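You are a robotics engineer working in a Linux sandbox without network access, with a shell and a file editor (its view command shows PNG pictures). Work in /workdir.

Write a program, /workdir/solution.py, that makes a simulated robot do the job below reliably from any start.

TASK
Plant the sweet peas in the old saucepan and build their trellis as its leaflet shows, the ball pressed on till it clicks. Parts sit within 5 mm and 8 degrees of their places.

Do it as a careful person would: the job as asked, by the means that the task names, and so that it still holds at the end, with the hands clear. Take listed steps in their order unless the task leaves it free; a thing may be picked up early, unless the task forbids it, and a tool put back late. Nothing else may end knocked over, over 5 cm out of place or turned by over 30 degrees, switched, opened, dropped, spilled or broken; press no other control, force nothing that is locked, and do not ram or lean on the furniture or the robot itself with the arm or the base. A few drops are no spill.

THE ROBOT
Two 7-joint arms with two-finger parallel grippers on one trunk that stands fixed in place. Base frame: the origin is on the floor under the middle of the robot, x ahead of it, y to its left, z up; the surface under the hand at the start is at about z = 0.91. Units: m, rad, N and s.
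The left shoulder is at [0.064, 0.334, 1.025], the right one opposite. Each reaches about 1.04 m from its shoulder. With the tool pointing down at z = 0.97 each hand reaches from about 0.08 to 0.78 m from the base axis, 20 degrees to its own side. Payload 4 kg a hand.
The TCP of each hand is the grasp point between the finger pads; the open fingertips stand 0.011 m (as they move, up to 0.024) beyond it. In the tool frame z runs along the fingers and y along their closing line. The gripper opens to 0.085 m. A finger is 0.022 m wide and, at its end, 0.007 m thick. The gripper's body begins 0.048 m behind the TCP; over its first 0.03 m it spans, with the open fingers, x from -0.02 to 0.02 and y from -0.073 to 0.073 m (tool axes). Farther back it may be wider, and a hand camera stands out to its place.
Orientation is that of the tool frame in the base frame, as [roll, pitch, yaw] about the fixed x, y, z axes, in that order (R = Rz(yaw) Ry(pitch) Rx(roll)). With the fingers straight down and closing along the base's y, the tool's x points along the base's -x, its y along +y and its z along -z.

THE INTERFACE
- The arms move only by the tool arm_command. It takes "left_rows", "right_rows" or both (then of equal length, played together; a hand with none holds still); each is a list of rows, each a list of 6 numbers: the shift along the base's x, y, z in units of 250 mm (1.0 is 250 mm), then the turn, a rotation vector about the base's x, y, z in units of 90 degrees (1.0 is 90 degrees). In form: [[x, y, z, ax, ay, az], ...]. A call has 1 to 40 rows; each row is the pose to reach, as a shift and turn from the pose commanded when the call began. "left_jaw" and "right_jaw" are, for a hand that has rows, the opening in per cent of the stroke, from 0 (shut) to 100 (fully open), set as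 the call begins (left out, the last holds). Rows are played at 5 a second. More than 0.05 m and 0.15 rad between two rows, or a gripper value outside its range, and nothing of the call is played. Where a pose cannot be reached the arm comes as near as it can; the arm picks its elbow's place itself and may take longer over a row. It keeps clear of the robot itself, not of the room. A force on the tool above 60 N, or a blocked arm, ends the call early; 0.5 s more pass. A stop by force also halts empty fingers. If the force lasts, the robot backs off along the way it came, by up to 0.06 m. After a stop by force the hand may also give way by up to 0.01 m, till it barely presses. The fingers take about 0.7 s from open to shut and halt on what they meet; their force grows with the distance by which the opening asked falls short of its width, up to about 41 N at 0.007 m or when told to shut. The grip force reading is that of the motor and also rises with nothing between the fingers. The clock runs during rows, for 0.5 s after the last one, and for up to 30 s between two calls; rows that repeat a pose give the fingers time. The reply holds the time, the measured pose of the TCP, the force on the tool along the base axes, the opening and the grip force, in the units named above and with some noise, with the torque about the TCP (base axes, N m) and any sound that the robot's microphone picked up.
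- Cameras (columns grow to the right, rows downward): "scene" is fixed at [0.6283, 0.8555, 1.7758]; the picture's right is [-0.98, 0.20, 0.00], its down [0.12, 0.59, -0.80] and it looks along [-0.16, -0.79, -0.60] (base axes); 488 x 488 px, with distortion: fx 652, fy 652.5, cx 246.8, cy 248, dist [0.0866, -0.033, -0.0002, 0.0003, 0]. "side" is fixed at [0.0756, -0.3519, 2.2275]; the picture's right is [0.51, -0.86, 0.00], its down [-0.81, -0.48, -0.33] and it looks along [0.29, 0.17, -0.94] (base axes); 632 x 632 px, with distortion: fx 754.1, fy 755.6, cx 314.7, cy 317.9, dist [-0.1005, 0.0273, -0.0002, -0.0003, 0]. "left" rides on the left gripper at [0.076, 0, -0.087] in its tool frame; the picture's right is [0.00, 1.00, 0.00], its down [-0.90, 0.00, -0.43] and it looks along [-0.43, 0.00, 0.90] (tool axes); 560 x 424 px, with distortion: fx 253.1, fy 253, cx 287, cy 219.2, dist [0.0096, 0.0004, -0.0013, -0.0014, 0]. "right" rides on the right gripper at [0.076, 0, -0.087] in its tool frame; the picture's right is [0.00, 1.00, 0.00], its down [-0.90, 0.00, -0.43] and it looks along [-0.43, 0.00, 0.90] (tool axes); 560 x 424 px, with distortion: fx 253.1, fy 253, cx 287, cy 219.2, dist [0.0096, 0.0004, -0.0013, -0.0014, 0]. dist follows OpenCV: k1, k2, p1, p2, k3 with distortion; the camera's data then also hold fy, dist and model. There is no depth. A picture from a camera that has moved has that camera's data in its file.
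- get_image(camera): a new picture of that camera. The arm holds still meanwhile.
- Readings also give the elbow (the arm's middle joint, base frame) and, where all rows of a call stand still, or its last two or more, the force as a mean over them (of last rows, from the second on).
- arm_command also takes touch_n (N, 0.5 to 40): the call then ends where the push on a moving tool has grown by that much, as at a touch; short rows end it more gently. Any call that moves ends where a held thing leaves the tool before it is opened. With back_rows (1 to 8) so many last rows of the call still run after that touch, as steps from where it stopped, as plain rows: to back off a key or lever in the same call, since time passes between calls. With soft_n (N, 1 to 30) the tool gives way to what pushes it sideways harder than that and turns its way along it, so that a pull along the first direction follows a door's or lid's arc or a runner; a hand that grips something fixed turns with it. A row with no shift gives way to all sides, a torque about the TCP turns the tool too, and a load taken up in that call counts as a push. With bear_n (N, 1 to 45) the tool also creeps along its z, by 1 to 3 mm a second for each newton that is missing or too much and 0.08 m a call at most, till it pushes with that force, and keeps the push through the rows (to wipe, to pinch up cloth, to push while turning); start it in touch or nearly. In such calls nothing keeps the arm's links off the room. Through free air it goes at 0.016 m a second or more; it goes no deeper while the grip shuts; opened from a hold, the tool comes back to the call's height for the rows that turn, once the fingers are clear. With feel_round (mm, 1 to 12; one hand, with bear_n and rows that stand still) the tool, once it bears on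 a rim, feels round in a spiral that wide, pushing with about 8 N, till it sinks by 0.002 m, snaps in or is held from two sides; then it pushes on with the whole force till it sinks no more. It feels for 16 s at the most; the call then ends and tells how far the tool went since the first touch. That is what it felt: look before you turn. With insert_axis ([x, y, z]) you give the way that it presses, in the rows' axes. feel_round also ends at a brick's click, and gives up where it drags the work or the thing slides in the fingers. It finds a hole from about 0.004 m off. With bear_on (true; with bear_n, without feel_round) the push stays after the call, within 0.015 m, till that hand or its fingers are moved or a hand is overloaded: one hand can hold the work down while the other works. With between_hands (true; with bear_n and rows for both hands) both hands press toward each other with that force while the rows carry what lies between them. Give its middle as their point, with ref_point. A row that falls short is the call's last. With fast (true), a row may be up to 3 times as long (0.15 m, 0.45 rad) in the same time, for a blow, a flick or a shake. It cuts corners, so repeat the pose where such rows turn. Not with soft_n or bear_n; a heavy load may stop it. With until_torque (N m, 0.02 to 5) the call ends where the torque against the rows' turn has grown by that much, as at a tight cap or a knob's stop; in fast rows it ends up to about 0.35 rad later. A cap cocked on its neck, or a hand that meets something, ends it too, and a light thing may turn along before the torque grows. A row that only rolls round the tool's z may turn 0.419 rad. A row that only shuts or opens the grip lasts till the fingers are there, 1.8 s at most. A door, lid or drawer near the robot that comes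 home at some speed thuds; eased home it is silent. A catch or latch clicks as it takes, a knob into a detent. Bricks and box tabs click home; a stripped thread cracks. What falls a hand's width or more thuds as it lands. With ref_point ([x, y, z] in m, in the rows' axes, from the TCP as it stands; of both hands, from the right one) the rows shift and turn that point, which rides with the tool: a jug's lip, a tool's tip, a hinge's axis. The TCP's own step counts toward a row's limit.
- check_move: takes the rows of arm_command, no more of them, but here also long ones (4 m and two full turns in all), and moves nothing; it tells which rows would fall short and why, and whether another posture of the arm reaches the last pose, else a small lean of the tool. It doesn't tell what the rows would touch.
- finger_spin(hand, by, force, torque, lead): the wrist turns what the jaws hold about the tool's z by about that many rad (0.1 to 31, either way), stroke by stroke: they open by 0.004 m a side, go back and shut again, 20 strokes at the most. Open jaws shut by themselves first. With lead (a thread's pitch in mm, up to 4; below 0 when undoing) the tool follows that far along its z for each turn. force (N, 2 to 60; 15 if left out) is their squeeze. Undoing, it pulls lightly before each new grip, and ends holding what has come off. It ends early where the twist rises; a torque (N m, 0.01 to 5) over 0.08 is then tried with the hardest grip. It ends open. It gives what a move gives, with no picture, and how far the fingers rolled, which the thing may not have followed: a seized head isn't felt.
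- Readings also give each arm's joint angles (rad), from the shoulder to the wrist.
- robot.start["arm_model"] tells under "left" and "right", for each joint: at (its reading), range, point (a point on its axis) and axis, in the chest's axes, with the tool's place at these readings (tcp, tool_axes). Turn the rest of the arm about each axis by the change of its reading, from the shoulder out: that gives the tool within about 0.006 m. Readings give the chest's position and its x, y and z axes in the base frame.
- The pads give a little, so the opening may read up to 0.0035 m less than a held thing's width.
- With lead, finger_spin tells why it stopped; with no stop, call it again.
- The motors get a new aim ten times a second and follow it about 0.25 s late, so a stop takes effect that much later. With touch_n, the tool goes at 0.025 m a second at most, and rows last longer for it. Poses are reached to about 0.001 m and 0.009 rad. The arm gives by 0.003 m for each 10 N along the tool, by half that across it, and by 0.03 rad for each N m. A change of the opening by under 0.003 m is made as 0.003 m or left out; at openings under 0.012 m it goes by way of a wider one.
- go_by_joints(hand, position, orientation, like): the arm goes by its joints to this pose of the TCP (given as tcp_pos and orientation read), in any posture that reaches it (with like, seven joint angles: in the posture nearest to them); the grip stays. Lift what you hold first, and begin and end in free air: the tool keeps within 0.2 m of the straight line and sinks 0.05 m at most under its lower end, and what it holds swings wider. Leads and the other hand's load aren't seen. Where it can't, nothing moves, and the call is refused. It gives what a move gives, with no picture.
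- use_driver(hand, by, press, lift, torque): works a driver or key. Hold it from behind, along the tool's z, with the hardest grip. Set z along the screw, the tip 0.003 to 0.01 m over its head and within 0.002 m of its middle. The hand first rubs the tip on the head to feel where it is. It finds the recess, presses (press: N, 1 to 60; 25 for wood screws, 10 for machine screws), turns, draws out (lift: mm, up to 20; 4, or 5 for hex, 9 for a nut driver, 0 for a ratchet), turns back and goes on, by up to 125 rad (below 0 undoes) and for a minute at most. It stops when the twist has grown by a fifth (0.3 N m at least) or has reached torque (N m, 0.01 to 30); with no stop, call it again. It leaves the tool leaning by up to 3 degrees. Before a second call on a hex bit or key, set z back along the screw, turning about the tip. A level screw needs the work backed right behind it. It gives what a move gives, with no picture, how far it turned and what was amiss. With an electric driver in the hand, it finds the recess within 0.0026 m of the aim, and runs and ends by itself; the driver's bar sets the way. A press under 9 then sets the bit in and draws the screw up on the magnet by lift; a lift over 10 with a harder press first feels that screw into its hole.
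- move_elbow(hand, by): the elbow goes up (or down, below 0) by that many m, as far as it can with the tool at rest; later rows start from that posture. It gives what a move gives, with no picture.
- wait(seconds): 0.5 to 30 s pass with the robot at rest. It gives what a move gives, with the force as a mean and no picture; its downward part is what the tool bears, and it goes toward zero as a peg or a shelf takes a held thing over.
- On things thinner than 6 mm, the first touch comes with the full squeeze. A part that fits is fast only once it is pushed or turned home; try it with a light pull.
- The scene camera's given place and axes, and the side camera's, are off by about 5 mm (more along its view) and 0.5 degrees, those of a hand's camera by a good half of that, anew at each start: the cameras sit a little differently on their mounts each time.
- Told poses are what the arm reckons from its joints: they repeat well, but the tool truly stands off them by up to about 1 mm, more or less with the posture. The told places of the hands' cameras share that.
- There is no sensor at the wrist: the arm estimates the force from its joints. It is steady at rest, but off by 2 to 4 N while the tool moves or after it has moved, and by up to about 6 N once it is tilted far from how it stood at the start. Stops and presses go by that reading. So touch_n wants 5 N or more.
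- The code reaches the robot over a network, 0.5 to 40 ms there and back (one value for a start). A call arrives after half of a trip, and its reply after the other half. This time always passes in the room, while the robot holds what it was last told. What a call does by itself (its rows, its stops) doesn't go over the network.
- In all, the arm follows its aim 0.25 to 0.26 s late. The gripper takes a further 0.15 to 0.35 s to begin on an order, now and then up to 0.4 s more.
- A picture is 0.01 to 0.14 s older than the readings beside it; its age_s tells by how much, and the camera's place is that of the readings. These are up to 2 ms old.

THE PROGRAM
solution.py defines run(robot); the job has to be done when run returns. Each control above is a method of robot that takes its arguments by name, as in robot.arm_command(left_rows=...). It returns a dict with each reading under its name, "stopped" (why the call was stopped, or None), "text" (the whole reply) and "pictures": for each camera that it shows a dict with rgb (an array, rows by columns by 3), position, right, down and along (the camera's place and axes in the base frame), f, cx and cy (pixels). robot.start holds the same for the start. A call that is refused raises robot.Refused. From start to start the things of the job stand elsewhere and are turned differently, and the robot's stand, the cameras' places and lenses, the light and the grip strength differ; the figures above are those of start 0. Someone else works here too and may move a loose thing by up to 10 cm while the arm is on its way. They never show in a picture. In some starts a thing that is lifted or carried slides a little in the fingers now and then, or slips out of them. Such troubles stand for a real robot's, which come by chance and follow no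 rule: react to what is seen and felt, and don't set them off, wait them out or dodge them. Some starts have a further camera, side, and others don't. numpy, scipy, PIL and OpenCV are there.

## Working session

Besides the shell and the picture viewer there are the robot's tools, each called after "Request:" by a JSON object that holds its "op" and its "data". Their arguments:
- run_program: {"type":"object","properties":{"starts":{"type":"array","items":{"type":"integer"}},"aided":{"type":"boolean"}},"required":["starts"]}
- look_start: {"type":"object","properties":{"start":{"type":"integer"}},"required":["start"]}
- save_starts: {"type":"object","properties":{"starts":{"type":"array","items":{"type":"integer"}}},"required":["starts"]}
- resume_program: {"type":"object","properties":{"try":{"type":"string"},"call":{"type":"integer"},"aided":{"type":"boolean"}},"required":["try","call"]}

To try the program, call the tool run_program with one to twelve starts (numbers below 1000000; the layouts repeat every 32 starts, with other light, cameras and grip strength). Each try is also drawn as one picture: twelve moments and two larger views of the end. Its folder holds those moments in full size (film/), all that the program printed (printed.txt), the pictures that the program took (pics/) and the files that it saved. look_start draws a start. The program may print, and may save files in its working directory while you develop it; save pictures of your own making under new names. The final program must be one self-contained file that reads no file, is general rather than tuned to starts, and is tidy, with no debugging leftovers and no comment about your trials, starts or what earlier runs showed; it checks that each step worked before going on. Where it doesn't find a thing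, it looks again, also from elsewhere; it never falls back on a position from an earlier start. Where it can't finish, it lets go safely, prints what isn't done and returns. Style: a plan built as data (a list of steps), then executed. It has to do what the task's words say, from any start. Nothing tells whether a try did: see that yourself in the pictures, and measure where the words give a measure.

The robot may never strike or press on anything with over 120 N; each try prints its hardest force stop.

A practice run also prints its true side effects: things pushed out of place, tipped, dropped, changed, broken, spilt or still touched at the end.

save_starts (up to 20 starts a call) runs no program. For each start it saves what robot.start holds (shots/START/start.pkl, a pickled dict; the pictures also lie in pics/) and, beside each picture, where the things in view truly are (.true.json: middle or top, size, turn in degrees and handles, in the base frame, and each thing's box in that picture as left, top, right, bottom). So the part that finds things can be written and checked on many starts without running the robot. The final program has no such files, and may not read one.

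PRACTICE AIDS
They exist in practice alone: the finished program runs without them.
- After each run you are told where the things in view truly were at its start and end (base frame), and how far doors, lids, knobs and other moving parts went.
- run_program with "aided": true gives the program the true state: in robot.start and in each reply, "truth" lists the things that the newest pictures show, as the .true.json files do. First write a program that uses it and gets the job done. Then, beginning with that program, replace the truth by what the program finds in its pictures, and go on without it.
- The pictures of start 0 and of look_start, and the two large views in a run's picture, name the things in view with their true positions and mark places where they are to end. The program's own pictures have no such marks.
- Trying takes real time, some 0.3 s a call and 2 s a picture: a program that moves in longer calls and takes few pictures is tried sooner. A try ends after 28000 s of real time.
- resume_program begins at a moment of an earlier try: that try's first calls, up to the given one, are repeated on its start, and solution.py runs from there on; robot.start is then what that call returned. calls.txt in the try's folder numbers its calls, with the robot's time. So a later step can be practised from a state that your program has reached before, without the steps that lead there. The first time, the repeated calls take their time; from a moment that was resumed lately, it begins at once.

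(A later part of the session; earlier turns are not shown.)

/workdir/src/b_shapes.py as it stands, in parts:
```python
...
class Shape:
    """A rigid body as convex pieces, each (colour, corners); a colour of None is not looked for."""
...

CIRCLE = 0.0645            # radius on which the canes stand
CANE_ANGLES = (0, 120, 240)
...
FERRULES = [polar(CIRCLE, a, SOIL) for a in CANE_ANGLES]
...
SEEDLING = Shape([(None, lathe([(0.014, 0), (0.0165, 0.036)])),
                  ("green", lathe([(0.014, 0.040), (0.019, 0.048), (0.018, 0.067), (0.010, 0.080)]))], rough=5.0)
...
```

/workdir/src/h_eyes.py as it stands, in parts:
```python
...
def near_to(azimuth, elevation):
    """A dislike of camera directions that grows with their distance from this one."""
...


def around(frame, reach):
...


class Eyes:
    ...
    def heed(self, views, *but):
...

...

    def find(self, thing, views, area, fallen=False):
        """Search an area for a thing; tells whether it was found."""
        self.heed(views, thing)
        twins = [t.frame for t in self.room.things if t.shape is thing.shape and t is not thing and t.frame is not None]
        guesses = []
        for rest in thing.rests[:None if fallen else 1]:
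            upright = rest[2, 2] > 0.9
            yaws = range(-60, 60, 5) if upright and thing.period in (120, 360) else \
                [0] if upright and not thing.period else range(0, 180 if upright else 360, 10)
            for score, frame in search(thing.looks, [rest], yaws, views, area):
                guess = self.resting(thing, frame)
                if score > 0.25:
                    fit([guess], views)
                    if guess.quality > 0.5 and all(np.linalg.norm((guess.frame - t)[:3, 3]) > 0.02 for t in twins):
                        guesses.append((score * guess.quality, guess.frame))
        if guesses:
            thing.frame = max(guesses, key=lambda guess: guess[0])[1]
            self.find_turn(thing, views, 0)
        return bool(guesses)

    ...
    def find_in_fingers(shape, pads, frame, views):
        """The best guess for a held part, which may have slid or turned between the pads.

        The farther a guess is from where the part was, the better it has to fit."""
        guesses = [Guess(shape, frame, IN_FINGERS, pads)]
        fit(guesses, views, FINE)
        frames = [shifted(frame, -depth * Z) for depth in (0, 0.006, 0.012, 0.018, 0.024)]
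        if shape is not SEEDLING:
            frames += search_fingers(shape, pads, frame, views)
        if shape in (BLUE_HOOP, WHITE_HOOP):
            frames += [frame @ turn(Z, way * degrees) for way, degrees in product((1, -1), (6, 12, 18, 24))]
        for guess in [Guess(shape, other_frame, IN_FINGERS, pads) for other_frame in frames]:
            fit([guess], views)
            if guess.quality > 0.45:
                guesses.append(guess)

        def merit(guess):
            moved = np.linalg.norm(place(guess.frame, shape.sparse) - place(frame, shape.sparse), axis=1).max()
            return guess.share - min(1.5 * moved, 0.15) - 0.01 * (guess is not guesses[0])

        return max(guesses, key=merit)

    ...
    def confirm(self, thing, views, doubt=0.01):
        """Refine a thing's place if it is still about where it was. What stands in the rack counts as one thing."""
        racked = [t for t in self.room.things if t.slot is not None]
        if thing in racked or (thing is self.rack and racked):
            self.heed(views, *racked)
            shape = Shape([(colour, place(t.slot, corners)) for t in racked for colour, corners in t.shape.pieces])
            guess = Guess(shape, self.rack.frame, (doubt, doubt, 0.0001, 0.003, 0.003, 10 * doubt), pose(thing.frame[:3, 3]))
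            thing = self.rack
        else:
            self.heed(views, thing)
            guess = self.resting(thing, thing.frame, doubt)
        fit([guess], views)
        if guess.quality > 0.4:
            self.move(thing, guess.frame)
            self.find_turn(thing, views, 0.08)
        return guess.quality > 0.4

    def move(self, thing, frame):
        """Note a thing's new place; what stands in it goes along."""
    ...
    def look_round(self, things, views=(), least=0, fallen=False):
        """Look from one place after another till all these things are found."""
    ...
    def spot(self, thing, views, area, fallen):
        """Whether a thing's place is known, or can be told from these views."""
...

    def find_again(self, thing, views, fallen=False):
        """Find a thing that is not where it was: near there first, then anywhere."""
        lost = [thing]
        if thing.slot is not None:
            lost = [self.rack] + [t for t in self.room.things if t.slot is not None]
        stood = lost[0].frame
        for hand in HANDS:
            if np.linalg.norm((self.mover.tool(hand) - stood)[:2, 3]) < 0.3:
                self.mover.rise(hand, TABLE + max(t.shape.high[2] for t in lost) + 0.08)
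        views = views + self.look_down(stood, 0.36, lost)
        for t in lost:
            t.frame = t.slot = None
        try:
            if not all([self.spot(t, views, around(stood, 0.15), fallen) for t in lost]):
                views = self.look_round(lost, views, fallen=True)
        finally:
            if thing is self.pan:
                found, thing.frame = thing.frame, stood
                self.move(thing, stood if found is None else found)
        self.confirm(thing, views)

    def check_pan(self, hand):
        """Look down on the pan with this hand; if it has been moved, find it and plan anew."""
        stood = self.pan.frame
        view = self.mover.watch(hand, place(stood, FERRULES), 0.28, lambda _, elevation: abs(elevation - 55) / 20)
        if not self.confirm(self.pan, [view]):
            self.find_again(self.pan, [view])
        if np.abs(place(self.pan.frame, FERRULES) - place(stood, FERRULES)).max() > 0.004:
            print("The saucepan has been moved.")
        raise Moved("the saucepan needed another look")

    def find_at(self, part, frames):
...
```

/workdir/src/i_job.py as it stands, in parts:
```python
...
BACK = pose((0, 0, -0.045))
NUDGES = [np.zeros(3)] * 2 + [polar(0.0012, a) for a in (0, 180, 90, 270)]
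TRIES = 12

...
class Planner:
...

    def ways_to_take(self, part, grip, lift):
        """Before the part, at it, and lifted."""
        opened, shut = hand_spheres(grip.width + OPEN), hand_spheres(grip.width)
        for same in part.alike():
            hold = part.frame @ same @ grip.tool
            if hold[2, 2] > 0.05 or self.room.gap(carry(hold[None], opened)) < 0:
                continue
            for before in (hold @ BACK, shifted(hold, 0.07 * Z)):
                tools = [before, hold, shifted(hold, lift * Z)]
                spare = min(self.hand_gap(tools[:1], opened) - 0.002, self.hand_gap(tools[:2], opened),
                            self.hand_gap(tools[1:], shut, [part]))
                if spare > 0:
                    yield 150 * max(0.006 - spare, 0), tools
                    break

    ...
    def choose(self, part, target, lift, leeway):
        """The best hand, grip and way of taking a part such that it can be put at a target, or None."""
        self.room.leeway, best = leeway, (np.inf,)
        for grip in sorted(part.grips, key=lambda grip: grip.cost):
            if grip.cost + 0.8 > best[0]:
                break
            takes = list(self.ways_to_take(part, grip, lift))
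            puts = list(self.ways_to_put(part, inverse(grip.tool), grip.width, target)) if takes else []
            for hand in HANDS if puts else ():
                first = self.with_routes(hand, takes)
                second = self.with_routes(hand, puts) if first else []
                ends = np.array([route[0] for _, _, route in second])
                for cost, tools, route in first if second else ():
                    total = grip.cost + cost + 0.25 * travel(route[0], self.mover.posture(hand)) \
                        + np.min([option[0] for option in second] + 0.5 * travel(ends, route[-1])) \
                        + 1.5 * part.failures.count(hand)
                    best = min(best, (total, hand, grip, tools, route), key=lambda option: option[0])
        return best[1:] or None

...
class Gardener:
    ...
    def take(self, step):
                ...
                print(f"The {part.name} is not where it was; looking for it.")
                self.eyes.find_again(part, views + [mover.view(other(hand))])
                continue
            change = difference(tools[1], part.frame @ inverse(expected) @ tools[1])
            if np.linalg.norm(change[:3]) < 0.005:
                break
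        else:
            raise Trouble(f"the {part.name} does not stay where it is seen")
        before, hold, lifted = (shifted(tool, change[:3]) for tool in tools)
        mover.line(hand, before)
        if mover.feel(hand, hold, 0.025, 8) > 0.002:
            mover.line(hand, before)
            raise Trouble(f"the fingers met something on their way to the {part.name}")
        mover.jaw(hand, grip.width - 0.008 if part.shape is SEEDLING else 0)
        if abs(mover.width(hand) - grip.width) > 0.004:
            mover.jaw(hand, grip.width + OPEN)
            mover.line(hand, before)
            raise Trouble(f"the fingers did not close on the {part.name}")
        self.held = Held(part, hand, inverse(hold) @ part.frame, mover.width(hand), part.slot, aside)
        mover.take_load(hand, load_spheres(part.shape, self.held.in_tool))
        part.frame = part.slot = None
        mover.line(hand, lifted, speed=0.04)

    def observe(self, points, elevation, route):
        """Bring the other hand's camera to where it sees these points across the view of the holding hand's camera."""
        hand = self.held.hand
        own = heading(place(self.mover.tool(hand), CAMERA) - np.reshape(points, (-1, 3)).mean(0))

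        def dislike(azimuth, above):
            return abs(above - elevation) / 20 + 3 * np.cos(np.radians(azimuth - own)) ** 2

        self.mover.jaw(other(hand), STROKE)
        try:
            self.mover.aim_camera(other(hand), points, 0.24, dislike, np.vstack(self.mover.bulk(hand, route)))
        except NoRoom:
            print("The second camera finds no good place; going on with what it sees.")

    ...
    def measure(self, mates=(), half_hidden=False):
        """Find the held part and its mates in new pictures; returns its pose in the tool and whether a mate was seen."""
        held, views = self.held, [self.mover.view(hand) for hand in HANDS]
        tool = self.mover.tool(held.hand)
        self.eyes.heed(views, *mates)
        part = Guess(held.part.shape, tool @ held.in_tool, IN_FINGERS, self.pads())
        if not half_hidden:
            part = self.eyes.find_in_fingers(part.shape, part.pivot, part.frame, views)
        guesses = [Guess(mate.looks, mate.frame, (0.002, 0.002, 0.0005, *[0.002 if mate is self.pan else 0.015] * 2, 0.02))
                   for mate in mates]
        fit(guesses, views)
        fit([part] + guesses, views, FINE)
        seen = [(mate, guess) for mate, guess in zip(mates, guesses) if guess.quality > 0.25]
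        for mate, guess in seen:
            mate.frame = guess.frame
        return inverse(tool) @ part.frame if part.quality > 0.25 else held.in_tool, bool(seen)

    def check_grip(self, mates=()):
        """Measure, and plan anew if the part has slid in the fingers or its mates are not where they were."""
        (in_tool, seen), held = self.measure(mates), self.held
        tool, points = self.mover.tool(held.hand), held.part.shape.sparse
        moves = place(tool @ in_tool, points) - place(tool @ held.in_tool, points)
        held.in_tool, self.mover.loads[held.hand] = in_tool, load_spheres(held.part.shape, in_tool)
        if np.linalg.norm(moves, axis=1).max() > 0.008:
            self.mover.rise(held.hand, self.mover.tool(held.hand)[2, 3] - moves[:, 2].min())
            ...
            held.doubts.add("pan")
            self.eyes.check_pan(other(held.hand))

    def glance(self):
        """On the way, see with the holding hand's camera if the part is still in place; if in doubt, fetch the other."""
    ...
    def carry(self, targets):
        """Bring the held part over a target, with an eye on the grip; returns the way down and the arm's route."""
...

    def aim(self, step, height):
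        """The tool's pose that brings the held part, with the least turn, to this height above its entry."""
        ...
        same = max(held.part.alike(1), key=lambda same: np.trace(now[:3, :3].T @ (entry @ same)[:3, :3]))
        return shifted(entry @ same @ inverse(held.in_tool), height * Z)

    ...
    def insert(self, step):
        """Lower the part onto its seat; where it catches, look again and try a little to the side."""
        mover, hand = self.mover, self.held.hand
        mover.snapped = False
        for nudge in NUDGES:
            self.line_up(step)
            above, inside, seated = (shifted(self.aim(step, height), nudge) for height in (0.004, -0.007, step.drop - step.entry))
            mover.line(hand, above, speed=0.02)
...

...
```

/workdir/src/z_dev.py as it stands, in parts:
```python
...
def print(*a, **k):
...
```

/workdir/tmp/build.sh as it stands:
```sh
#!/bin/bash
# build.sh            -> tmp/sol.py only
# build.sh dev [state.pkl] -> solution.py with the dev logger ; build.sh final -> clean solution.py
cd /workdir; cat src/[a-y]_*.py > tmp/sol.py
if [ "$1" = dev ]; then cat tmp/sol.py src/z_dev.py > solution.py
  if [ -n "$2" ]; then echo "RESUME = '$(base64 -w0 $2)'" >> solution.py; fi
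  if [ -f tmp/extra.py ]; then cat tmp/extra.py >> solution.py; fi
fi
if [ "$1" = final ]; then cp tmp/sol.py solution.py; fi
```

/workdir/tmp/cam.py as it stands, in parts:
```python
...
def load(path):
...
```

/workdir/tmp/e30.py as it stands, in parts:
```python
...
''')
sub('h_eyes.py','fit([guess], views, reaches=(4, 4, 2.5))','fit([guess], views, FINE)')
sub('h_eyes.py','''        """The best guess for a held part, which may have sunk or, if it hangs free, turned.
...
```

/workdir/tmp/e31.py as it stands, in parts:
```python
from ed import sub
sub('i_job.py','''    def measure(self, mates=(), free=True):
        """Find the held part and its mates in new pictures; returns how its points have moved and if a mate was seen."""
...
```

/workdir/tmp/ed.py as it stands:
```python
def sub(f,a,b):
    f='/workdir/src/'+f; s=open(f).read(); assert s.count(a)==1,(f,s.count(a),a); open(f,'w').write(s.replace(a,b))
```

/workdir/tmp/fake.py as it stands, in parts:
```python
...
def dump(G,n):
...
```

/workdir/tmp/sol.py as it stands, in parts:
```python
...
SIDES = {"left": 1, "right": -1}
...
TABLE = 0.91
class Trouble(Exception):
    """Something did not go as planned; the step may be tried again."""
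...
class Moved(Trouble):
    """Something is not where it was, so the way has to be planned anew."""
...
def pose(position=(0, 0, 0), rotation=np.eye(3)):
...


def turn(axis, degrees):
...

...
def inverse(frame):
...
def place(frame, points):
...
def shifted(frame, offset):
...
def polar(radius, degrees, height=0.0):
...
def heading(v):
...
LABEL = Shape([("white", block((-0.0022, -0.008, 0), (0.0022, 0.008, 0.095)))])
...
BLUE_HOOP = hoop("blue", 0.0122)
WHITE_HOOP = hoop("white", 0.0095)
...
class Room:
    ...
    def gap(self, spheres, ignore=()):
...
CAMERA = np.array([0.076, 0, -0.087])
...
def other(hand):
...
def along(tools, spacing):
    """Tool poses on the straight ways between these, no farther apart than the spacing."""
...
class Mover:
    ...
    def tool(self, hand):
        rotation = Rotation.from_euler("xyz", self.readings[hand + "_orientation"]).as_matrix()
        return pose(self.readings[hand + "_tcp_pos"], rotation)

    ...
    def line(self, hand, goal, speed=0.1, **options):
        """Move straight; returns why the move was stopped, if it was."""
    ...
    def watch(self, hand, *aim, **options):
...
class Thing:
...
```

View /workdir/tmp/a.png

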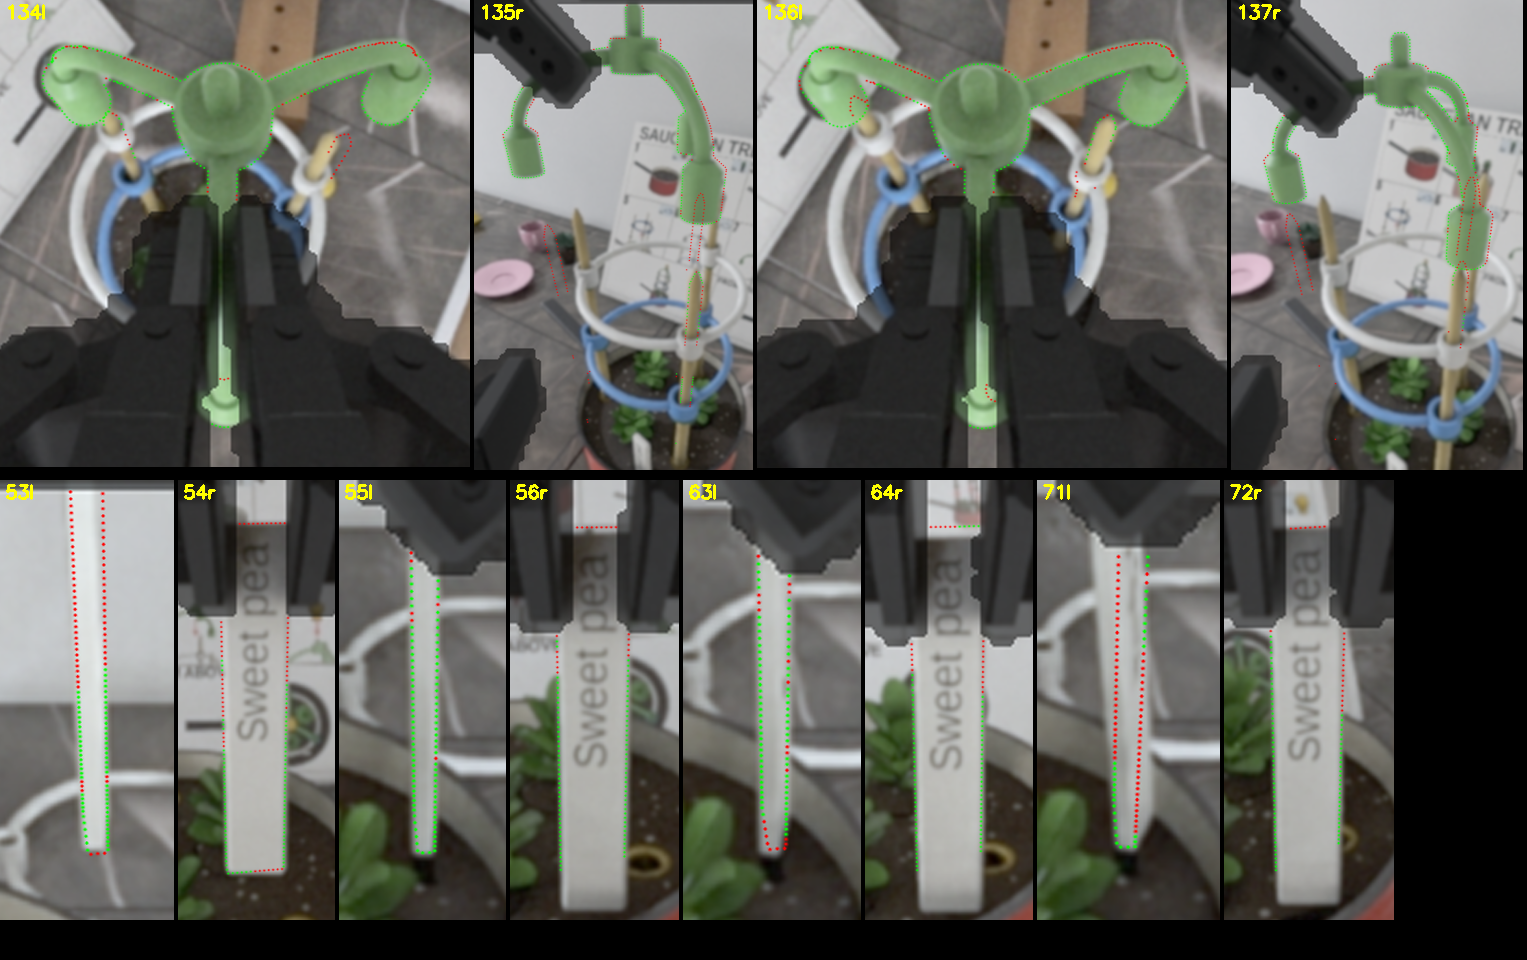

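```bash
cd /workdir/tmp; cat > pantrack.py <<'E'
import pickle,sys,numpy as np
def moves(run):
    out=[]
    with open(f'/workdir/runs/{run}/moves.pkl','rb') as f:
        while True:
            try: out.append(pickle.load(f))
            except EOFError: return out
if __name__=='__main__':
    last={}
    for n,name,k,r in moves(sys.argv[1]):
        tr=r.get('truth')
        if not tr or name!='get_image': continue
        for t in (tr['things'] if isinstance(tr,dict) else tr):
            if any(w in t['name'] for w in sys.argv[2].split(',')):
                v=np.r_[t['centre'],t['yaw']/1000]; key=t['name']
                if key not in last or np.abs(v-last[key][0]).max()>0.0025: print(n,f"t{r['t']:.0f}",'since',last.get(key,(0,0))[1],key,t['centre'],t['yaw'],t['tilt'])
                last[key]=(v,n)
E
python pantrack.py 024_start35 saucepan | head -20; python - <<'E'
from pantrack import *
np.set_printoptions(precision=3,suppress=True,linewidth=200)
for n,name,k,r in moves('024_start35'):
    if 331<=n<=362:
        h=k.get('hand') or k.get('camera') or ('left' if 'left_rows' in k else 'right')
        if name=='get_image': print(n,'img',h); continue
        print(n,f"t{r['t']:.0f}",name[:3],h,np.array(r[h+'_tcp_pos']),np.round(r[h+'_wrist_force'],0),'q',np.round(r[h+'_joint angles'],2), np.round(np.abs(np.array(k['like'])-r[h+'_joint angles']).max(),2) if 'like' in k else '')
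E
```

```text
331 t457 arm right [ 0.46  -0.141  1.177] [ 0.  1. -0.] q [-0.14 -0.17 -0.42  1.81 -0.27  0.82  0.34] 
332 t458 arm right [ 0.46  -0.141  1.177] [ 1. -0. -0.] q [-0.14 -0.17 -0.42  1.8  -0.27  0.82  0.34] 
333 t461 arm right [ 0.434 -0.155  1.211] [ 1. -0. -2.] q [-0.13 -0.25 -0.35  1.75 -0.31  0.96  0.38] 
334 img left
335 img right
336 t462 arm right [ 0.434 -0.155  1.212] [ 1.  0. -2.] q [-0.13 -0.25 -0.35  1.75 -0.31  0.96  0.38] 
337 t466 go_ right [ 0.367 -0.06   1.122] [ 2. -1. -1.] q [-0.19 -0.08 -0.46  1.89 -0.69  1.05  1.04] 0.04
338 t468 go_ right [ 0.404 -0.013  1.003] [-0.  0. -0.] q [-0.22  0.22 -0.7   2.17 -1.11  0.43  1.73] 0.02
339 img right
340 img left
341 t470 arm right [ 0.403 -0.014  1.073] [ 0. -0. -2.] q [-0.21  0.06 -0.63  2.03 -0.89  0.66  1.42] 
342 t474 go_ left [0.375 0.116 1.238] [-2.  2. -1.] q [ 0.45 -0.07  0.02  1.39 -0.2   1.48  1.4 ] 0.01
343 t475 go_ left [0.361 0.141 1.195] [-1.  0. -1.] q [ 0.45 -0.17 -0.01  1.61 -0.11  1.33  1.4 ] 0.02
344 img left
345 t477 arm left [0.361 0.141 1.196] [-2.  0. -1.] q [ 0.45 -0.17 -0.01  1.61 -0.11  1.33  1.4 ] 
346 t480 go_ right [ 0.344 -0.074  1.133] [ 2.  1. -2.] q [-0.25 -0.22 -0.36  2.05 -0.9   1.07  1.44] 0.01
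347 t483 go_ left [0.407 0.039 1.055] [-3.  1. -2.] q [ 0.51 -0.05  0.04  2.23 -1.09  0.38  1.59] 0.03
348 t485 go_ left [0.414 0.073 1.003] [-0.  1. -0.] q [ 0.51  0.01  0.04  2.36 -1.53  0.23  1.76] 0.04
349 img left
350 t486 arm left [0.413 0.072 1.003] [-1.  1. -0.] q [ 0.51  0.01  0.04  2.35 -1.47  0.22  1.69] 
351 t488 arm left [0.437 0.048 0.971] [-0.  2. -3.] q [ 0.61  0.16  0.1   2.34 -2.1   0.24  2.3 ] 
352 t490 arm left [0.437 0.048 0.971] [-0.  1. -2.] q [ 0.61  0.16  0.1   2.34 -2.1   0.24  2.3 ] 
353 t492 arm left [0.437 0.05  1.02 ] [-1.  3. -7.] q [ 0.54  0.04  0.03  2.24 -1.09  0.21  1.28] 
354 t494 go_ right [ 0.284 -0.134  1.133] [ 2.  0. -1.] q [-0.36 -0.4  -0.17  2.16 -0.87  1.34  1.62] 0.01
355 img left
356 t497 go_ left [0.421 0.029 1.349] [-1.  2. -3.] q [ 0.41 -0.29  0.02  1.8  -0.89  0.64  1.09] 0.01
357 img left
358 t500 go_ left [ 0.48  -0.149  1.312] [-3.  1. -1.] q [ 0.76  0.31  0.02  0.92 -0.25  1.17  0.33] 0.02
359 t502 arm right [ 0.284 -0.134  1.133] [ 2.  0. -1.] q [-0.36 -0.4  -0.17  2.15 -0.87  1.34  1.61] 
360 t504 go_ right [ 0.386 -0.266  1.229] [ 1.  1. -3.] q [-0.38 -0.51  0.25  2.34 -1.3   1.05  1.74] 0.03
361 img left
362 img rightTraceback (most recent call last):
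  File "/workdir/tmp/pantrack.py", line 16, in <module>
    if key not in last or np.abs(v-last[key][0]).max()>0.0025: print(n,f"t{r['t']:.0f}",'since',last.get(key,(0,0))[1],key,t['centre'],t['yaw'],t['tilt'])
                                                                           ~^^^^^
KeyError: 't'
```

```bash
cd /workdir/tmp; sed -i "s/f\"t{r\['t'\]:.0f}\",'since'/'since'/" pantrack.py; python pantrack.py 024_start35 saucepan | head -12; echo; python pantrack.py 024_start35 dome | head -4; for s in 32 33 36 37 38 39 42 44 45 46 47; do python pantrack.py 024_start$s saucepan | tail -n +2 | head -2; done
```

```text
1 since 0 old red saucepan [0.502, -0.125, 0.962] -90.0 0
355 since 349 old red saucepan [0.518, -0.126, 0.962] -96.0 0
357 since 355 old red saucepan [0.537, -0.13, 0.962] -104.0 0
520 since 516 old red saucepan [0.567, -0.171, 0.962] -113.0 0
522 since 520 old red saucepan [0.567, -0.165, 0.962] -114.0 0
539 since 535 old red saucepan [0.582, -0.173, 0.967] -120.0 2
543 since 539 old red saucepan [0.582, -0.171, 0.962] -120.0 0

1 since 0 green trellis dome [0.447, 0.062, 0.948] -81.0 0
339 since 335 green trellis dome [0.484, 0.021, 0.948] -75.0 0
355 since 349 green trellis dome [0.483, 0.021, 0.998] -76.0 1
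357 since 355 green trellis dome [0.466, -0.01, 1.352] -90.0 25
```

```bash
cd /workdir; python - <<'E'
import glob,re,collections
for r in sorted(glob.glob('runs/024_*')):
    touched=False; out=[]
    for l in open(r+'/log.txt'):
        if l.startswith('choose'): touched=False
        if 'touch=6' in l: touched=True
        m=re.match(r'  fit (\d+)_measure_\d+: (\w+) ',l)
        if m and not touched:
            ms=[[tuple(map(int,v.split('/'))) for v in p.split('] ')[1].strip().split(',')] for p in l.split('; ')[1:]]
            q=[max(a/max(b,30) for a,b in v) for v in ms]
            if q and min(q)<0.55: out.append(f"{m[2][:5]}{m[1]}:"+' '.join(f"{x:.2f}({max(b for a,b in v)})" for x,v in zip(q,ms)))
    print(r[-7:],' | '.join(out)[:330])
E
```

```text
start32 
start33 SEEDL124:0.55(141) | SEEDL127:0.50(136)
start35 DOME362:0.69(98) 0.00(54) 0.43(89) | DOME365:0.60(96) 0.00(51) 0.31(82) | DOME368:0.61(96) 0.00(51) 0.17(81)
start36 
start37 WHITE313:0.73(91) 0.41(32) 0.71(68)
start38 
start39 CANE208:0.43(23) | CANE211:0.40(23) | CANE243:0.53(36) | WHITE311:0.34(32) 0.80(90) 0.80(69)
start42 
start44 CANE200:0.53(27) | CANE203:0.43(24) | CANE206:0.53(26)
start45 WHITE306:0.55(33) 0.75(81) 0.78(73) | WHITE309:0.26(31) 0.68(57) 0.82(91)
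start46 WHITE335:0.49(91) 0.76(108) 0.71(105) | WHITE338:0.53(89) 0.84(106) 0.69(105)
start47 WHITE316:0.43(84) 0.81(101) 0.64(112) | WHITE319:0.40(85) 0.80(102) 0.63(113) | DOME350:0.55(151) 0.64(105) 0.80(108) | DOME353:0.51(150) 0.71(107) 0.76(102)
```

```bash
cd /workdir/tmp; cat > e32.py <<'E'
from ed import sub
J='i_job.py'
sub(J,'''NUDGES = [np.zeros(3)] * 2 + [polar(0.0012, a) for a in (0, 180, 90, 270)]
''','''NUDGES = [pose(polar(0.0012, a)) for a in (0, 180, 90, 270)]
''')
sub(J,'''    def ways_to_take(self, part, grip, lift):
        """Before the part, at it, and lifted."""
''','''    def exits(self, part, lift):
        """Lists of shifts that free a resting part: straight up or, from under something, to a side first."""
        points = place(part.frame, part.shape.cloud[::2])
        spheres = np.c_[points, np.full((len(points), 2), (0.003, self.room.leeway))]

        def free(shifts):
            frames = along([pose(shift) for shift in [0.004 * Z] + shifts], 0.004)[1:]
            return self.room.gap(carry(frames, spheres), [part]).min() > 0

        if part.slot is not None or part.frame[2, 3] > TABLE + 0.035 or free([lift * Z]):
            return [[lift * Z]]
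        sides = [polar(distance, a, 0.004) for distance, a in product((0.015, 0.04, 0.07), range(0, 360, 30))]
        return [[side, side + lift * Z] for side in sides if free([side, side + lift * Z])][:5] or [[lift * Z]]

    def ways_to_take(self, part, grip, exits):
        """Before the part, at it, and on till it is lifted."""
''')
sub(J,'''            for before in (hold @ BACK, shifted(hold, 0.07 * Z)):
                tools = [before, hold, shifted(hold, lift * Z)]
''','''            for shifts, before in product(exits, (hold @ BACK, shifted(hold, 0.07 * Z))):
                tools = [before, hold] + [shifted(hold, shift) for shift in shifts]
''')
sub(J,'''        self.room.leeway, best = leeway, (np.inf,)
''','''        self.room.leeway, best = leeway, (np.inf,)
        exits = self.exits(part, lift)
''')
sub(J,'list(self.ways_to_take(part, grip, lift))','list(self.ways_to_take(part, grip, exits))')
sub(J,'before, hold, lifted = (shifted','before, hold, *way_out = (shifted')
sub(J,'''        mover.line(hand, lifted, speed=0.04)
''','''        for tool in way_out:
            mover.line(hand, tool, speed=0.04)
''')
sub(J,'''        hand = self.held.hand
        own = heading(place(self.mover.tool(hand), CAMERA) - np.reshape(points, (-1, 3)).mean(0))

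        def dislike(azimuth, above):
            return abs(above - elevation) / 20 + 3 * np.cos(np.radians(azimuth - own)) ** 2
''','''        hand = self.held.hand
        own = heading(place(self.mover.tool(hand), CAMERA) - np.reshape(points, (-1, 3)).mean(0))
        face = (self.mover.tool(hand) @ self.held.in_tool)[:3, 0]

        def dislike(azimuth, above):
            """Seen edge-on, the label does not show which way it is turned."""
            edge_on = self.held.part.shape is LABEL and abs(polar(1, azimuth) @ face) < 0.28
            return abs(above - elevation) / 20 + 3 * np.cos(np.radians(azimuth - own)) ** 2 + 3 * edge_on
''')
sub(J,'''        seen = [(mate, guess) for mate, guess in zip(mates, guesses) if guess.quality > 0.25]
        for mate, guess in seen:
            mate.frame = guess.frame
        return inverse(tool) @ part.frame if part.quality > 0.25 else held.in_tool, bool(seen)
''','''        seen = [(mate, guess) for mate, guess in zip(mates, guesses) if guess.quality > 0.25]
        missed = any(guess.quality < 0.15 and max(guess.count) > 40 for guess in guesses)
        for mate, guess in seen:
            mate.frame = guess.frame
        return inverse(tool) @ part.frame if part.quality > 0.25 else held.in_tool, bool(seen) and not missed
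''')
sub(J,'its pose in the tool and whether a mate was seen."""','its pose in the tool, and if the mates were seen."""')
sub(J,'''    def aim(self, step, height):''','''    def aim(self, step, height, nudge=np.eye(4)):''')
sub(J,'''shifted(entry @ same @ inverse(held.in_tool), height * Z)''','''shifted(entry @ nudge @ same @ inverse(held.in_tool), height * Z)''')
sub(J,'''look again and try a little to the side."""''','''look again and try a little turned or to the side."""''')
sub(J,'''        for nudge in NUDGES:
''','''        turned = (0, 5, -5) if self.held.part.shape is LABEL else (0, 0)
        for nudge in [turn(Z, degrees) for degrees in turned] + NUDGES:
''')
sub(J,'''(shifted(self.aim(step, height), nudge) for height''','''(self.aim(step, height, nudge) for height''')
sub('h_eyes.py','if shape in (BLUE_HOOP, WHITE_HOOP):\n            frames +=','if shape in (BLUE_HOOP, WHITE_HOOP, LABEL):\n            frames +=')
E
python e32.py; ls ../runs/024_start35/state_* ../runs/024_start38/state_*; grep -E "^ *(335|336|133|134)\b" ../runs/024_start35/calls.txt | cut -c1-120;  bash build.sh dev runs/024_start35/state_335.pkl
```

```text
../runs/024_start35/state_105.pkl
../runs/024_start35/state_140.pkl
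../runs/024_start35/state_176.pkl
../runs/024_start35/state_204.pkl
../runs/024_start35/state_236.pkl
../runs/024_start35/state_266.pkl
../runs/024_start35/state_300.pkl
../runs/024_start35/state_335.pkl
../runs/024_start35/state_35.pkl
../runs/024_start35/state_74.pkl
../runs/024_start38/state_104.pkl
../runs/024_start38/state_133.pkl
../runs/024_start38/state_338.pkl
../runs/024_start38/state_36.pkl
../runs/024_start38/state_73.pkl
133 191.9 s arm_command
134 191.9 s get_image
335 460.8 s get_image
336 462.5 s arm_command
```

Request:
{"op": "resume_program", "data": {"try": "024_start35", "call": 335, "aided": true}}

```text
start 35: the program ran to its end; ended at 572 s after 74 calls; force stops 0; side effects: none; picture: runs/025_start35/film.png
truly, at the start (base frame, m): old red saucepan middle [0.502, -0.125, 0.962], turned -90.0 degrees; white trellis hoop middle [0.422, -0.47, 0.918], turned -4.0 degrees; sweet pea seedling middle [0.351, -0.118, 0.951], turned -86.0 degrees; blue trellis hoop middle [0.61, -0.015, 0.918], turned -85.0 degrees; sweet pea seedling middle [0.327, -0.217, 0.951], turned -157.0 degrees; beaded cane middle [0.592, -0.47, 1.06], turned -69.0 degrees; sweet pea label middle [0.61, -0.516, 0.962], turned -69.0 degrees; sweet pea seedling middle [0.36, -0.3, 0.951], turned -1.0 degrees; beaded cane middle [0.575, -0.423, 1.06], turned -69.0 degrees; beaded cane middle [0.557, -0.376, 1.06], turned -69.0 degrees; green trellis dome middle [0.447, 0.062, 0.948], turned -81.0 degrees; yellow ball finial middle [0.471, -0.323, 0.925], turned -20.0 degrees; cane rack middle [0.583, -0.446, 0.93], turned -69.0 degrees
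truly, at the end (base frame, m): old red saucepan middle [0.502, -0.125, 0.962], turned -90.0 degrees; white trellis hoop middle [0.501, -0.192, 1.156], turned 150.0 degrees; sweet pea seedling middle [0.522, -0.155, 0.991], turned -104.0 degrees; blue trellis hoop middle [0.504, -0.19, 1.083], turned -89.0 degrees; sweet pea seedling middle [0.521, -0.226, 0.991], turned -171.0 degrees; beaded cane middle [0.47, -0.246, 1.07], turned -45.0 degrees; sweet pea label middle [0.437, -0.226, 0.998], turned -91.0 degrees; sweet pea seedling middle [0.463, -0.192, 0.991], turned 10.0 degrees; beaded cane middle [0.47, -0.135, 1.07], turned -32.0 degrees; beaded cane middle [0.566, -0.19, 1.07], turned -47.0 degrees; green trellis dome middle [0.518, -0.19, 1.237], turned -89.0 degrees; yellow ball finial middle [0.502, -0.19, 1.283], turned -107.0 degrees
The dome is not where it was; looking for it.
All steps are done.
```

```bash
cd /workdir/tmp; cat > mkstate.py <<'E'
"""mkstate.py RUN BASESTATE CALL FITGLOB PARTNAME HAND : a state with a held part"""
import sys,glob,pickle,numpy as np
from pantrack import moves
import sol
run,base,call,fg,name,hand=sys.argv[1:7]; call=int(call)
st=pickle.load(open(f'/workdir/runs/{run}/state_{base}.pkl','rb')); d=pickle.load(open(glob.glob(f'/workdir/runs/{run}/fit_{fg}*')[0],'rb'))
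n0=int(fg[:3]); r=[r for n,nm,k,r in moves(run) if n<=n0 and nm!='get_image'][-1]
tool=sol.pose(r[hand+'_tcp_pos'],sol.Rotation.from_euler('xyz',r[hand+'_orientation']).as_matrix())
i=[t[0] for t in d['things']].index(name)
st['things'][i]=(None,)+st['things'][i][1:]; st['held']=(i,hand,np.linalg.inv(tool)@d['after'][0],r[hand+'_width'],st['slots'][i]); st['slots'][i]=None; st['n']=call
pickle.dump(st,open('/workdir/tmp/st.pkl','wb'))
E
python mkstate.py 024_start35 335 358 357_glance dome left && bash build.sh dev tmp/st.pkl; grep -E "^ *35[6-9]\b" ../runs/024_start35/calls.txt; grep -E "choose|touch=8" ../runs/025_start35/log.txt | cut -c1-150 | head -5
```

```text
356 497.2 s go_by_joints
357 497.3 s get_image
358 500.3 s go_by_joints
359 501.6 s arm_command
choose dome right aside False leeway 0 w 0.007 tilt 45 az 180 above 1 at [0.4314 0.0606 0.91  ]
choose dome left aside False leeway 0 w 0.007 tilt 45 az 180 above 1 at [0.4684 0.0174 0.91  ]
  #352 t490 l arm touch=8 p[0.4362 0.0505 0.9711] F[-0.6  2.2 -1.7] w0.0207 g0  
  #377 t520 l arm touch=8 p[ 0.4609 -0.1224  1.2918] F[-1.2  0.6 -1.9] w0.0140 g0  
choose ball right aside False leeway 0 w 0.03 tilt 88 az 0 above 0 at [ 0.4895 -0.3293  0.925 ]
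```

Request:
{"op": "resume_program", "data": {"try": "024_start35", "call": 358, "aided": true}}

```text
start 35: the program ran to its end; ended at 928 s after 258 calls; force stops 0; side effects: none; picture: runs/026_start35/film.png
truly, at the start (base frame, m): old red saucepan middle [0.502, -0.125, 0.962], turned -90.0 degrees; white trellis hoop middle [0.422, -0.47, 0.918], turned -4.0 degrees; sweet pea seedling middle [0.351, -0.118, 0.951], turned -86.0 degrees; blue trellis hoop middle [0.61, -0.015, 0.918], turned -85.0 degrees; sweet pea seedling middle [0.327, -0.217, 0.951], turned -157.0 degrees; beaded cane middle [0.592, -0.47, 1.06], turned -69.0 degrees; sweet pea label middle [0.61, -0.516, 0.962], turned -69.0 degrees; sweet pea seedling middle [0.36, -0.3, 0.951], turned -1.0 degrees; beaded cane middle [0.575, -0.423, 1.06], turned -69.0 degrees; beaded cane middle [0.557, -0.376, 1.06], turned -69.0 degrees; green trellis dome middle [0.447, 0.062, 0.948], turned -81.0 degrees; yellow ball finial middle [0.471, -0.323, 0.925], turned -20.0 degrees; cane rack middle [0.583, -0.446, 0.93], turned -69.0 degrees
truly, at the end (base frame, m): old red saucepan middle [0.582, -0.163, 0.962], turned -120.0 degrees; white trellis hoop middle [0.547, -0.221, 1.156], turned 120.0 degrees; sweet pea seedling middle [0.586, -0.199, 0.991], turned -145.0 degrees; blue trellis hoop middle [0.557, -0.222, 1.083], turned -120.0 degrees; sweet pea seedling middle [0.55, -0.258, 0.991], turned 142.0 degrees; beaded cane middle [0.494, -0.252, 1.07], turned -73.0 degrees; sweet pea label middle [0.476, -0.22, 0.998], turned -120.0 degrees; sweet pea seedling middle [0.516, -0.201, 0.991], turned -12.0 degrees; beaded cane middle [0.55, -0.156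, 1.07], turned -84.0 degrees; beaded cane middle [0.605, -0.252, 1.07], turned -79.0 degrees; green trellis dome middle [0.512, -0.196, 1.12], turned -119.0 degrees; yellow ball finial middle [0.471, -0.323, 0.925], turned -20.0 degrees; small pink saucer middle [0.652, 0.23, 0.919], turned -90.0 degrees; cane rack middle [0.581, -0.445, 0.93], turned -69.0 degrees
Step 'set the dome on the canes': not found: saucepan.
Step 'set the dome on the canes': the dome has slid in the fingers.
Step 'set the dome on the canes': the dome has slid in the fingers.
Step 'set the dome on the canes': the dome has slid in the fingers.
Step 'set the dome on the canes': not found: dome.
Step 'set the dome on the canes': not found: dome.
Step 'set the dome on the canes': not found: dome.
Step 'set the dome on the canes': not found: dome.
Step 'set the dome on the canes': not found: dome.
Step 'set the dome on the canes': not found: dome.
Step 'set the dome on the canes': not found: dome.
Step 'set the dome on the canes': not found: dome.
Giving up: step 'set the dome on the canes' keeps failing.
Not done: set the dome on the canes; press on the ball.
```

```bash
cd /workdir/tmp; cat > e33.py <<'E'
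from ed import sub
H='h_eyes.py'
sub(H,'''    def find(self, thing, views, area, fallen=False):
        """Search an area for a thing; tells whether it was found."""
        self.heed(views, thing)
''','''    def find(self, thing, views, area, fallen=False, ignore=()):
        """Search an area for a thing; tells whether it was found."""
        self.heed(views, thing, *ignore)
''')
sub(H,'''        try:
            if not all([self.spot(t, views, around(stood, 0.15), fallen) for t in lost]):
                views = self.look_round(lost, views, fallen=True)
        finally:
            if thing is self.pan:
                found, thing.frame = thing.frame, stood
                self.move(thing, stood if found is None else found)
''','''        if not all([self.spot(t, views, around(stood, 0.15), fallen) for t in lost]):
            views = self.look_round(lost, views, fallen=True)
''')
sub(H,'''        """Look down on the pan with this hand; if it has been moved, find it and plan anew."""
        stood = self.pan.frame
        view = self.mover.watch(hand, place(stood, FERRULES), 0.28, lambda _, elevation: abs(elevation - 55) / 20)
        if not self.confirm(self.pan, [view]):
            self.find_again(self.pan, [view])
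        if np.abs(place(self.pan.frame, FERRULES) - place(stood, FERRULES)).max() > 0.004:
            print("The saucepan has been moved.")
        raise Moved("the saucepan needed another look")
''','''        """Find the pan again with this hand's camera, as one thing with what stands in it."""
        pan, planted, views = self.pan, [thing for thing in self.room.things if thing.placed], []
        pieces = pieces_of((t.shape, inverse(pan.frame) @ t.frame) for t in planted if t.shape is not SEEDLING)
        whole = Thing(pan.name, Shape(pan.looks.pieces + pieces), pan.period, pan.rests)
        for azimuth in (90, 170, 130):
            views.append(self.mover.watch(hand, place(pan.frame, whole.shape.middle), 0.32,
                                          near_to(SIDES[hand] * azimuth, 50), ignore=planted))
            if len(views) > 1 and self.find(whole, views, around(pan.frame, 0.13), ignore=planted):
                return self.move(pan, whole.frame)
        raise Trouble("the saucepan is not found again")
''')
sub(H,'''Shape([(colour, place(t.slot, corners)) for t in racked for colour, corners in t.shape.pieces])''','''Shape(pieces_of((t.shape, t.slot) for t in racked))''')
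sub('b_shapes.py','''CIRCLE = 0.0645 ''','''def pieces_of(placed):
    """The coloured pieces of several (shape, pose)."""
    return [(colour, place(frame, corners)) for shape, frame in placed for colour, corners in shape.pieces]


CIRCLE = 0.0645 ''')
sub('i_job.py','''            self.eyes.check_pan(other(held.hand))
''','''            self.eyes.check_pan(other(held.hand))
            raise Moved("the saucepan needed another look")
''')
E
python e33.py; bash build.sh dev tmp/st.pkl
```

```text
(no output)
```

Request:
{"op": "resume_program", "data": {"try": "024_start35", "call": 358, "aided": true}}

```text
start 35: the program ran to its end; ended at 743 s after 213 calls; force stops 0; side effects: none; picture: runs/027_start35/film.png
truly, at the start (base frame, m): old red saucepan middle [0.502, -0.125, 0.962], turned -90.0 degrees; white trellis hoop middle [0.422, -0.47, 0.918], turned -4.0 degrees; sweet pea seedling middle [0.351, -0.118, 0.951], turned -86.0 degrees; blue trellis hoop middle [0.61, -0.015, 0.918], turned -85.0 degrees; sweet pea seedling middle [0.327, -0.217, 0.951], turned -157.0 degrees; beaded cane middle [0.592, -0.47, 1.06], turned -69.0 degrees; sweet pea label middle [0.61, -0.516, 0.962], turned -69.0 degrees; sweet pea seedling middle [0.36, -0.3, 0.951], turned -1.0 degrees; beaded cane middle [0.575, -0.423, 1.06], turned -69.0 degrees; beaded cane middle [0.557, -0.376, 1.06], turned -69.0 degrees; green trellis dome middle [0.447, 0.062, 0.948], turned -81.0 degrees; yellow ball finial middle [0.471, -0.323, 0.925], turned -20.0 degrees; cane rack middle [0.583, -0.446, 0.93], turned -69.0 degrees
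truly, at the end (base frame, m): old red saucepan middle [0.537, -0.13, 0.962], turned -104.0 degrees; white trellis hoop middle [0.52, -0.195, 1.156], turned 136.0 degrees; sweet pea seedling middle [0.548, -0.166, 0.991], turned -119.0 degrees; blue trellis hoop middle [0.523, -0.193, 1.083], turned -104.0 degrees; sweet pea seedling middle [0.534, -0.231, 0.991], turned 171.0 degrees; beaded cane middle [0.477, -0.24, 1.07], turned -64.0 degrees; sweet pea label middle [0.451, -0.214, 0.997], turned -104.0 degrees; sweet pea seedling middle [0.481, -0.184, 0.991], turned -6.0 degrees; beaded cane middle [0.504, -0.132, 1.07], turned -54.0 degrees; beaded cane middle [0.583, -0.209, 1.07], turned -61.0 degrees; green trellis dome middle [0.389, -0.458, 0.948], turned -170.0 degrees; yellow ball finial middle [0.471, -0.323, 0.925], turned -20.0 degrees; cane rack middle [0.581, -0.445, 0.93], turned -69.0 degrees
Step 'set the dome on the canes': the saucepan is not found again.
Step 'set the dome on the canes': the dome has slid in the fingers.
Step 'set the dome on the canes': the dome has slid in the fingers.
Step 'set the dome on the canes': the dome has slid in the fingers.
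Step 'set the dome on the canes': the dome has slid in the fingers.
Step 'set the dome on the canes': the dome has slid in the fingers.
Step 'set the dome on the canes': the dome has slid in the fingers.
Step 'set the dome on the canes': the dome has slid in the fingers.
Step 'set the dome on the canes': the dome has slid in the fingers.
Step 'set the dome on the canes': the dome has slid in the fingers.
Step 'set the dome on the canes': the dome cannot be put there as it is held.
Giving up: step 'set the dome on the canes' keeps failing.
Not done: set the dome on the canes; press on the ball.
```

```bash
cd /workdir/tmp; cat dev.py | head -30; ls ../runs/027_start35/pics | grep png | head -8; grep -v "^  mates" ../runs/027_start35/log.txt | head -12 | cut -c1-200; python - <<'E'
from pantrack import moves
print([(n,k['camera']) for n,nm,k,r in moves('027_start35') if nm=='get_image'][:8]); print([list(r) for n,nm,k,r in moves('027_start35') if nm=='get_image'][0])
E
```

```text
import time,sys
from sol import *
import cam, mont
from truth import truth
np.set_printoptions(precision=4,suppress=True,linewidth=170)
def tool_of(d,h): return pose(d[h+'_tcp_pos'],Rotation.from_euler('xyz',d[h+'_orientation']).as_matrix())
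def start_views(s):
    d=cam.start(s); sp=np.vstack([Arm(d,h).spheres(np.array([d[h+'_joint angles']]),hand_spheres(d[h+'_width']))[0] for h in HANDS])
    return [View(d['pictures'][h],h,np.eye(4),sp) for h in HANDS]
_d=cam.start(0); MOUNT=inverse(tool_of(_d,'left'))@camera_pose(_d['pictures']['left'])
def file_view(f,width=0.085,corr=np.eye(4)):
    p=cam.load(f); h='left' if 'left' in f else 'right'
    return View(p,h,corr,carry((camera_pose(p)@inverse(MOUNT))[None],hand_spheres(width))[0])
def draw(view,items,sc=2,crop=False):
    im=mont.g(np.clip(view.image,0,255))[:,:,::-1].copy(); im[view.free<0.5]//=2
    im=cv2.resize(im,None,fx=sc,fy=sc,interpolation=cv2.INTER_CUBIC); allp=[]
    for shape,frame in items:
        pts,nr,col=outline(shape,frame,view,view.frame)
        if not len(pts): continue
        uv=view.project(place(frame,pts))[0]; f,c=edges(view,uv,nr,col,2.5*shape.rough//0.5*0.5); allp.append(uv)
        for p,ff,cc in zip(uv,f,c):
            cv2.circle(im,tuple(np.round(((p+0.5)*sc-0.5)*16).astype(int)),12,(0,255,0) if cc>0.5 and abs(ff)<1.2*shape.rough else (0,0,255),-1,cv2.LINE_AA,4)
    if crop and allp:
        a=np.vstack(allp); lo=np.maximum((a.min(0)-20)*sc,0).astype(int); hi=((a.max(0)+20)*sc).astype(int); im=im[lo[1]:hi[1],lo[0]:hi[0]]
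    return cv2.rotate(im,cv2.ROTATE_180)
def true_frames(T):
    out={}
    for t in T:
        n=t['name']; c=np.array(t['centre']); R=turn(Z,t['yaw']+90); b=np.r_[c[:2],t['foot_top_z'][0]]
        off={'old red saucepan':(0,-0.0655,0),'green trellis dome':(-0.016,0,0),'blue trellis hoop':(-0.004,0,0),'white trellis hoop':(-0.003,0,0)}.get(n,(0,0,0))
403_left.png
407_left.png
408_right.png
411_right.png
413_right.png
415_right.png
416_left.png
421_left.png
  fit 359_glance_0: DOME [-0.4 0.1 0.6|-0.1 -0.0 0.0] 289/326
  #361 t503 r arm jaw=100 p[ 0.284  -0.1337  1.1327] F[ 1.6  0.2 -1.6] w0.0846 g0  
  fit 364_measure_1: DOME [0.0 0.0 0.1|0.0 -0.1 -0.0] 282/329,308/334; CANE [-0.4 0.8 -0.1|0.2 0.1 -0.0] 19/30,67/95; CANE [0.4 -0.4 -0.0|0.2 0.2 -0.0] 0/5,2/58; CANE [0.2 -0.4 -0.0|-0.1 0.1 0.0] 10/2
  grip #364 moved 1.5 mytilt 0 dome: err[-0.6 0.2 -0.2] true z[1.251, 1.327] tilt 0 yaw -91.0 (mine -91.0)
Step 'set the dome on the canes': the saucepan is not found again.
  fit 372_glance_2: DOME [0.1 -0.7 -0.4|-0.3 0.2 0.3] 280/330
  #374 t522 r arm jaw=100 p[ 0.3818 -0.3137  1.218 ] F[ 1.   1.6 -0.8] w0.0846 g0  
  fit 377_measure_3: DOME [-0.1 -0.0 0.1|-0.0 0.0 -0.0] 292/327,398/415; CANE [0.8 -0.7 -0.1|-0.2 -0.1 -0.0] 20/27,62/89; CANE [-0.1 0.0 0.0|-0.0 -0.0 0.0] 0/0,0/75; CANE [0.4 0.1 0.0|-0.1 0.4 0.0] 8/
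  grip #377 moved 1.1 mytilt 0 dome: err[-0.9 2.8 0.6] true z[1.25, 1.327] tilt 0 yaw -93.0 (mine -93.2)
  fit 380_measure_4: DOME [-0.0 0.0 0.1|0.0 0.0 -0.0] 281/327,336/369; CANE [0.4 -0.3 -0.1|-0.0 0.0 -0.0] 24/43,59/89; CANE [-0.3 0.2 0.0|-0.0 -0.1 0.0] 0/0,1/70; CANE [0.4 -0.3 0.0|0.0 0.2 0.0] 6/37,
  grip #380 moved 0.4 mytilt 0 dome: err[-1.5 3.9 0.7] true z[1.225, 1.302] tilt 0 yaw -94.0 (mine -94.2)
  fit 383_measure_5: DOME [-0.1 -0.1 -0.1|-0.0 0.0 -0.0] 281/328,331/369; CANE [0.2 0.4 0.0|-0.0 0.0 -0.0] 23/43,61/90; CANE [-0.0 0.0 0.0|-0.0 -0.0 0.0] 0/0,0/77; CANE [0.3 -0.1 0.0|-0.1 0.1 0.0] 10/
[(359, 'left'), (363, 'left'), (364, 'right'), (367, 'right'), (369, 'right'), (371, 'right'), (372, 'left'), (376, 'left')]
['stopped', 'taken', 'truth']
```

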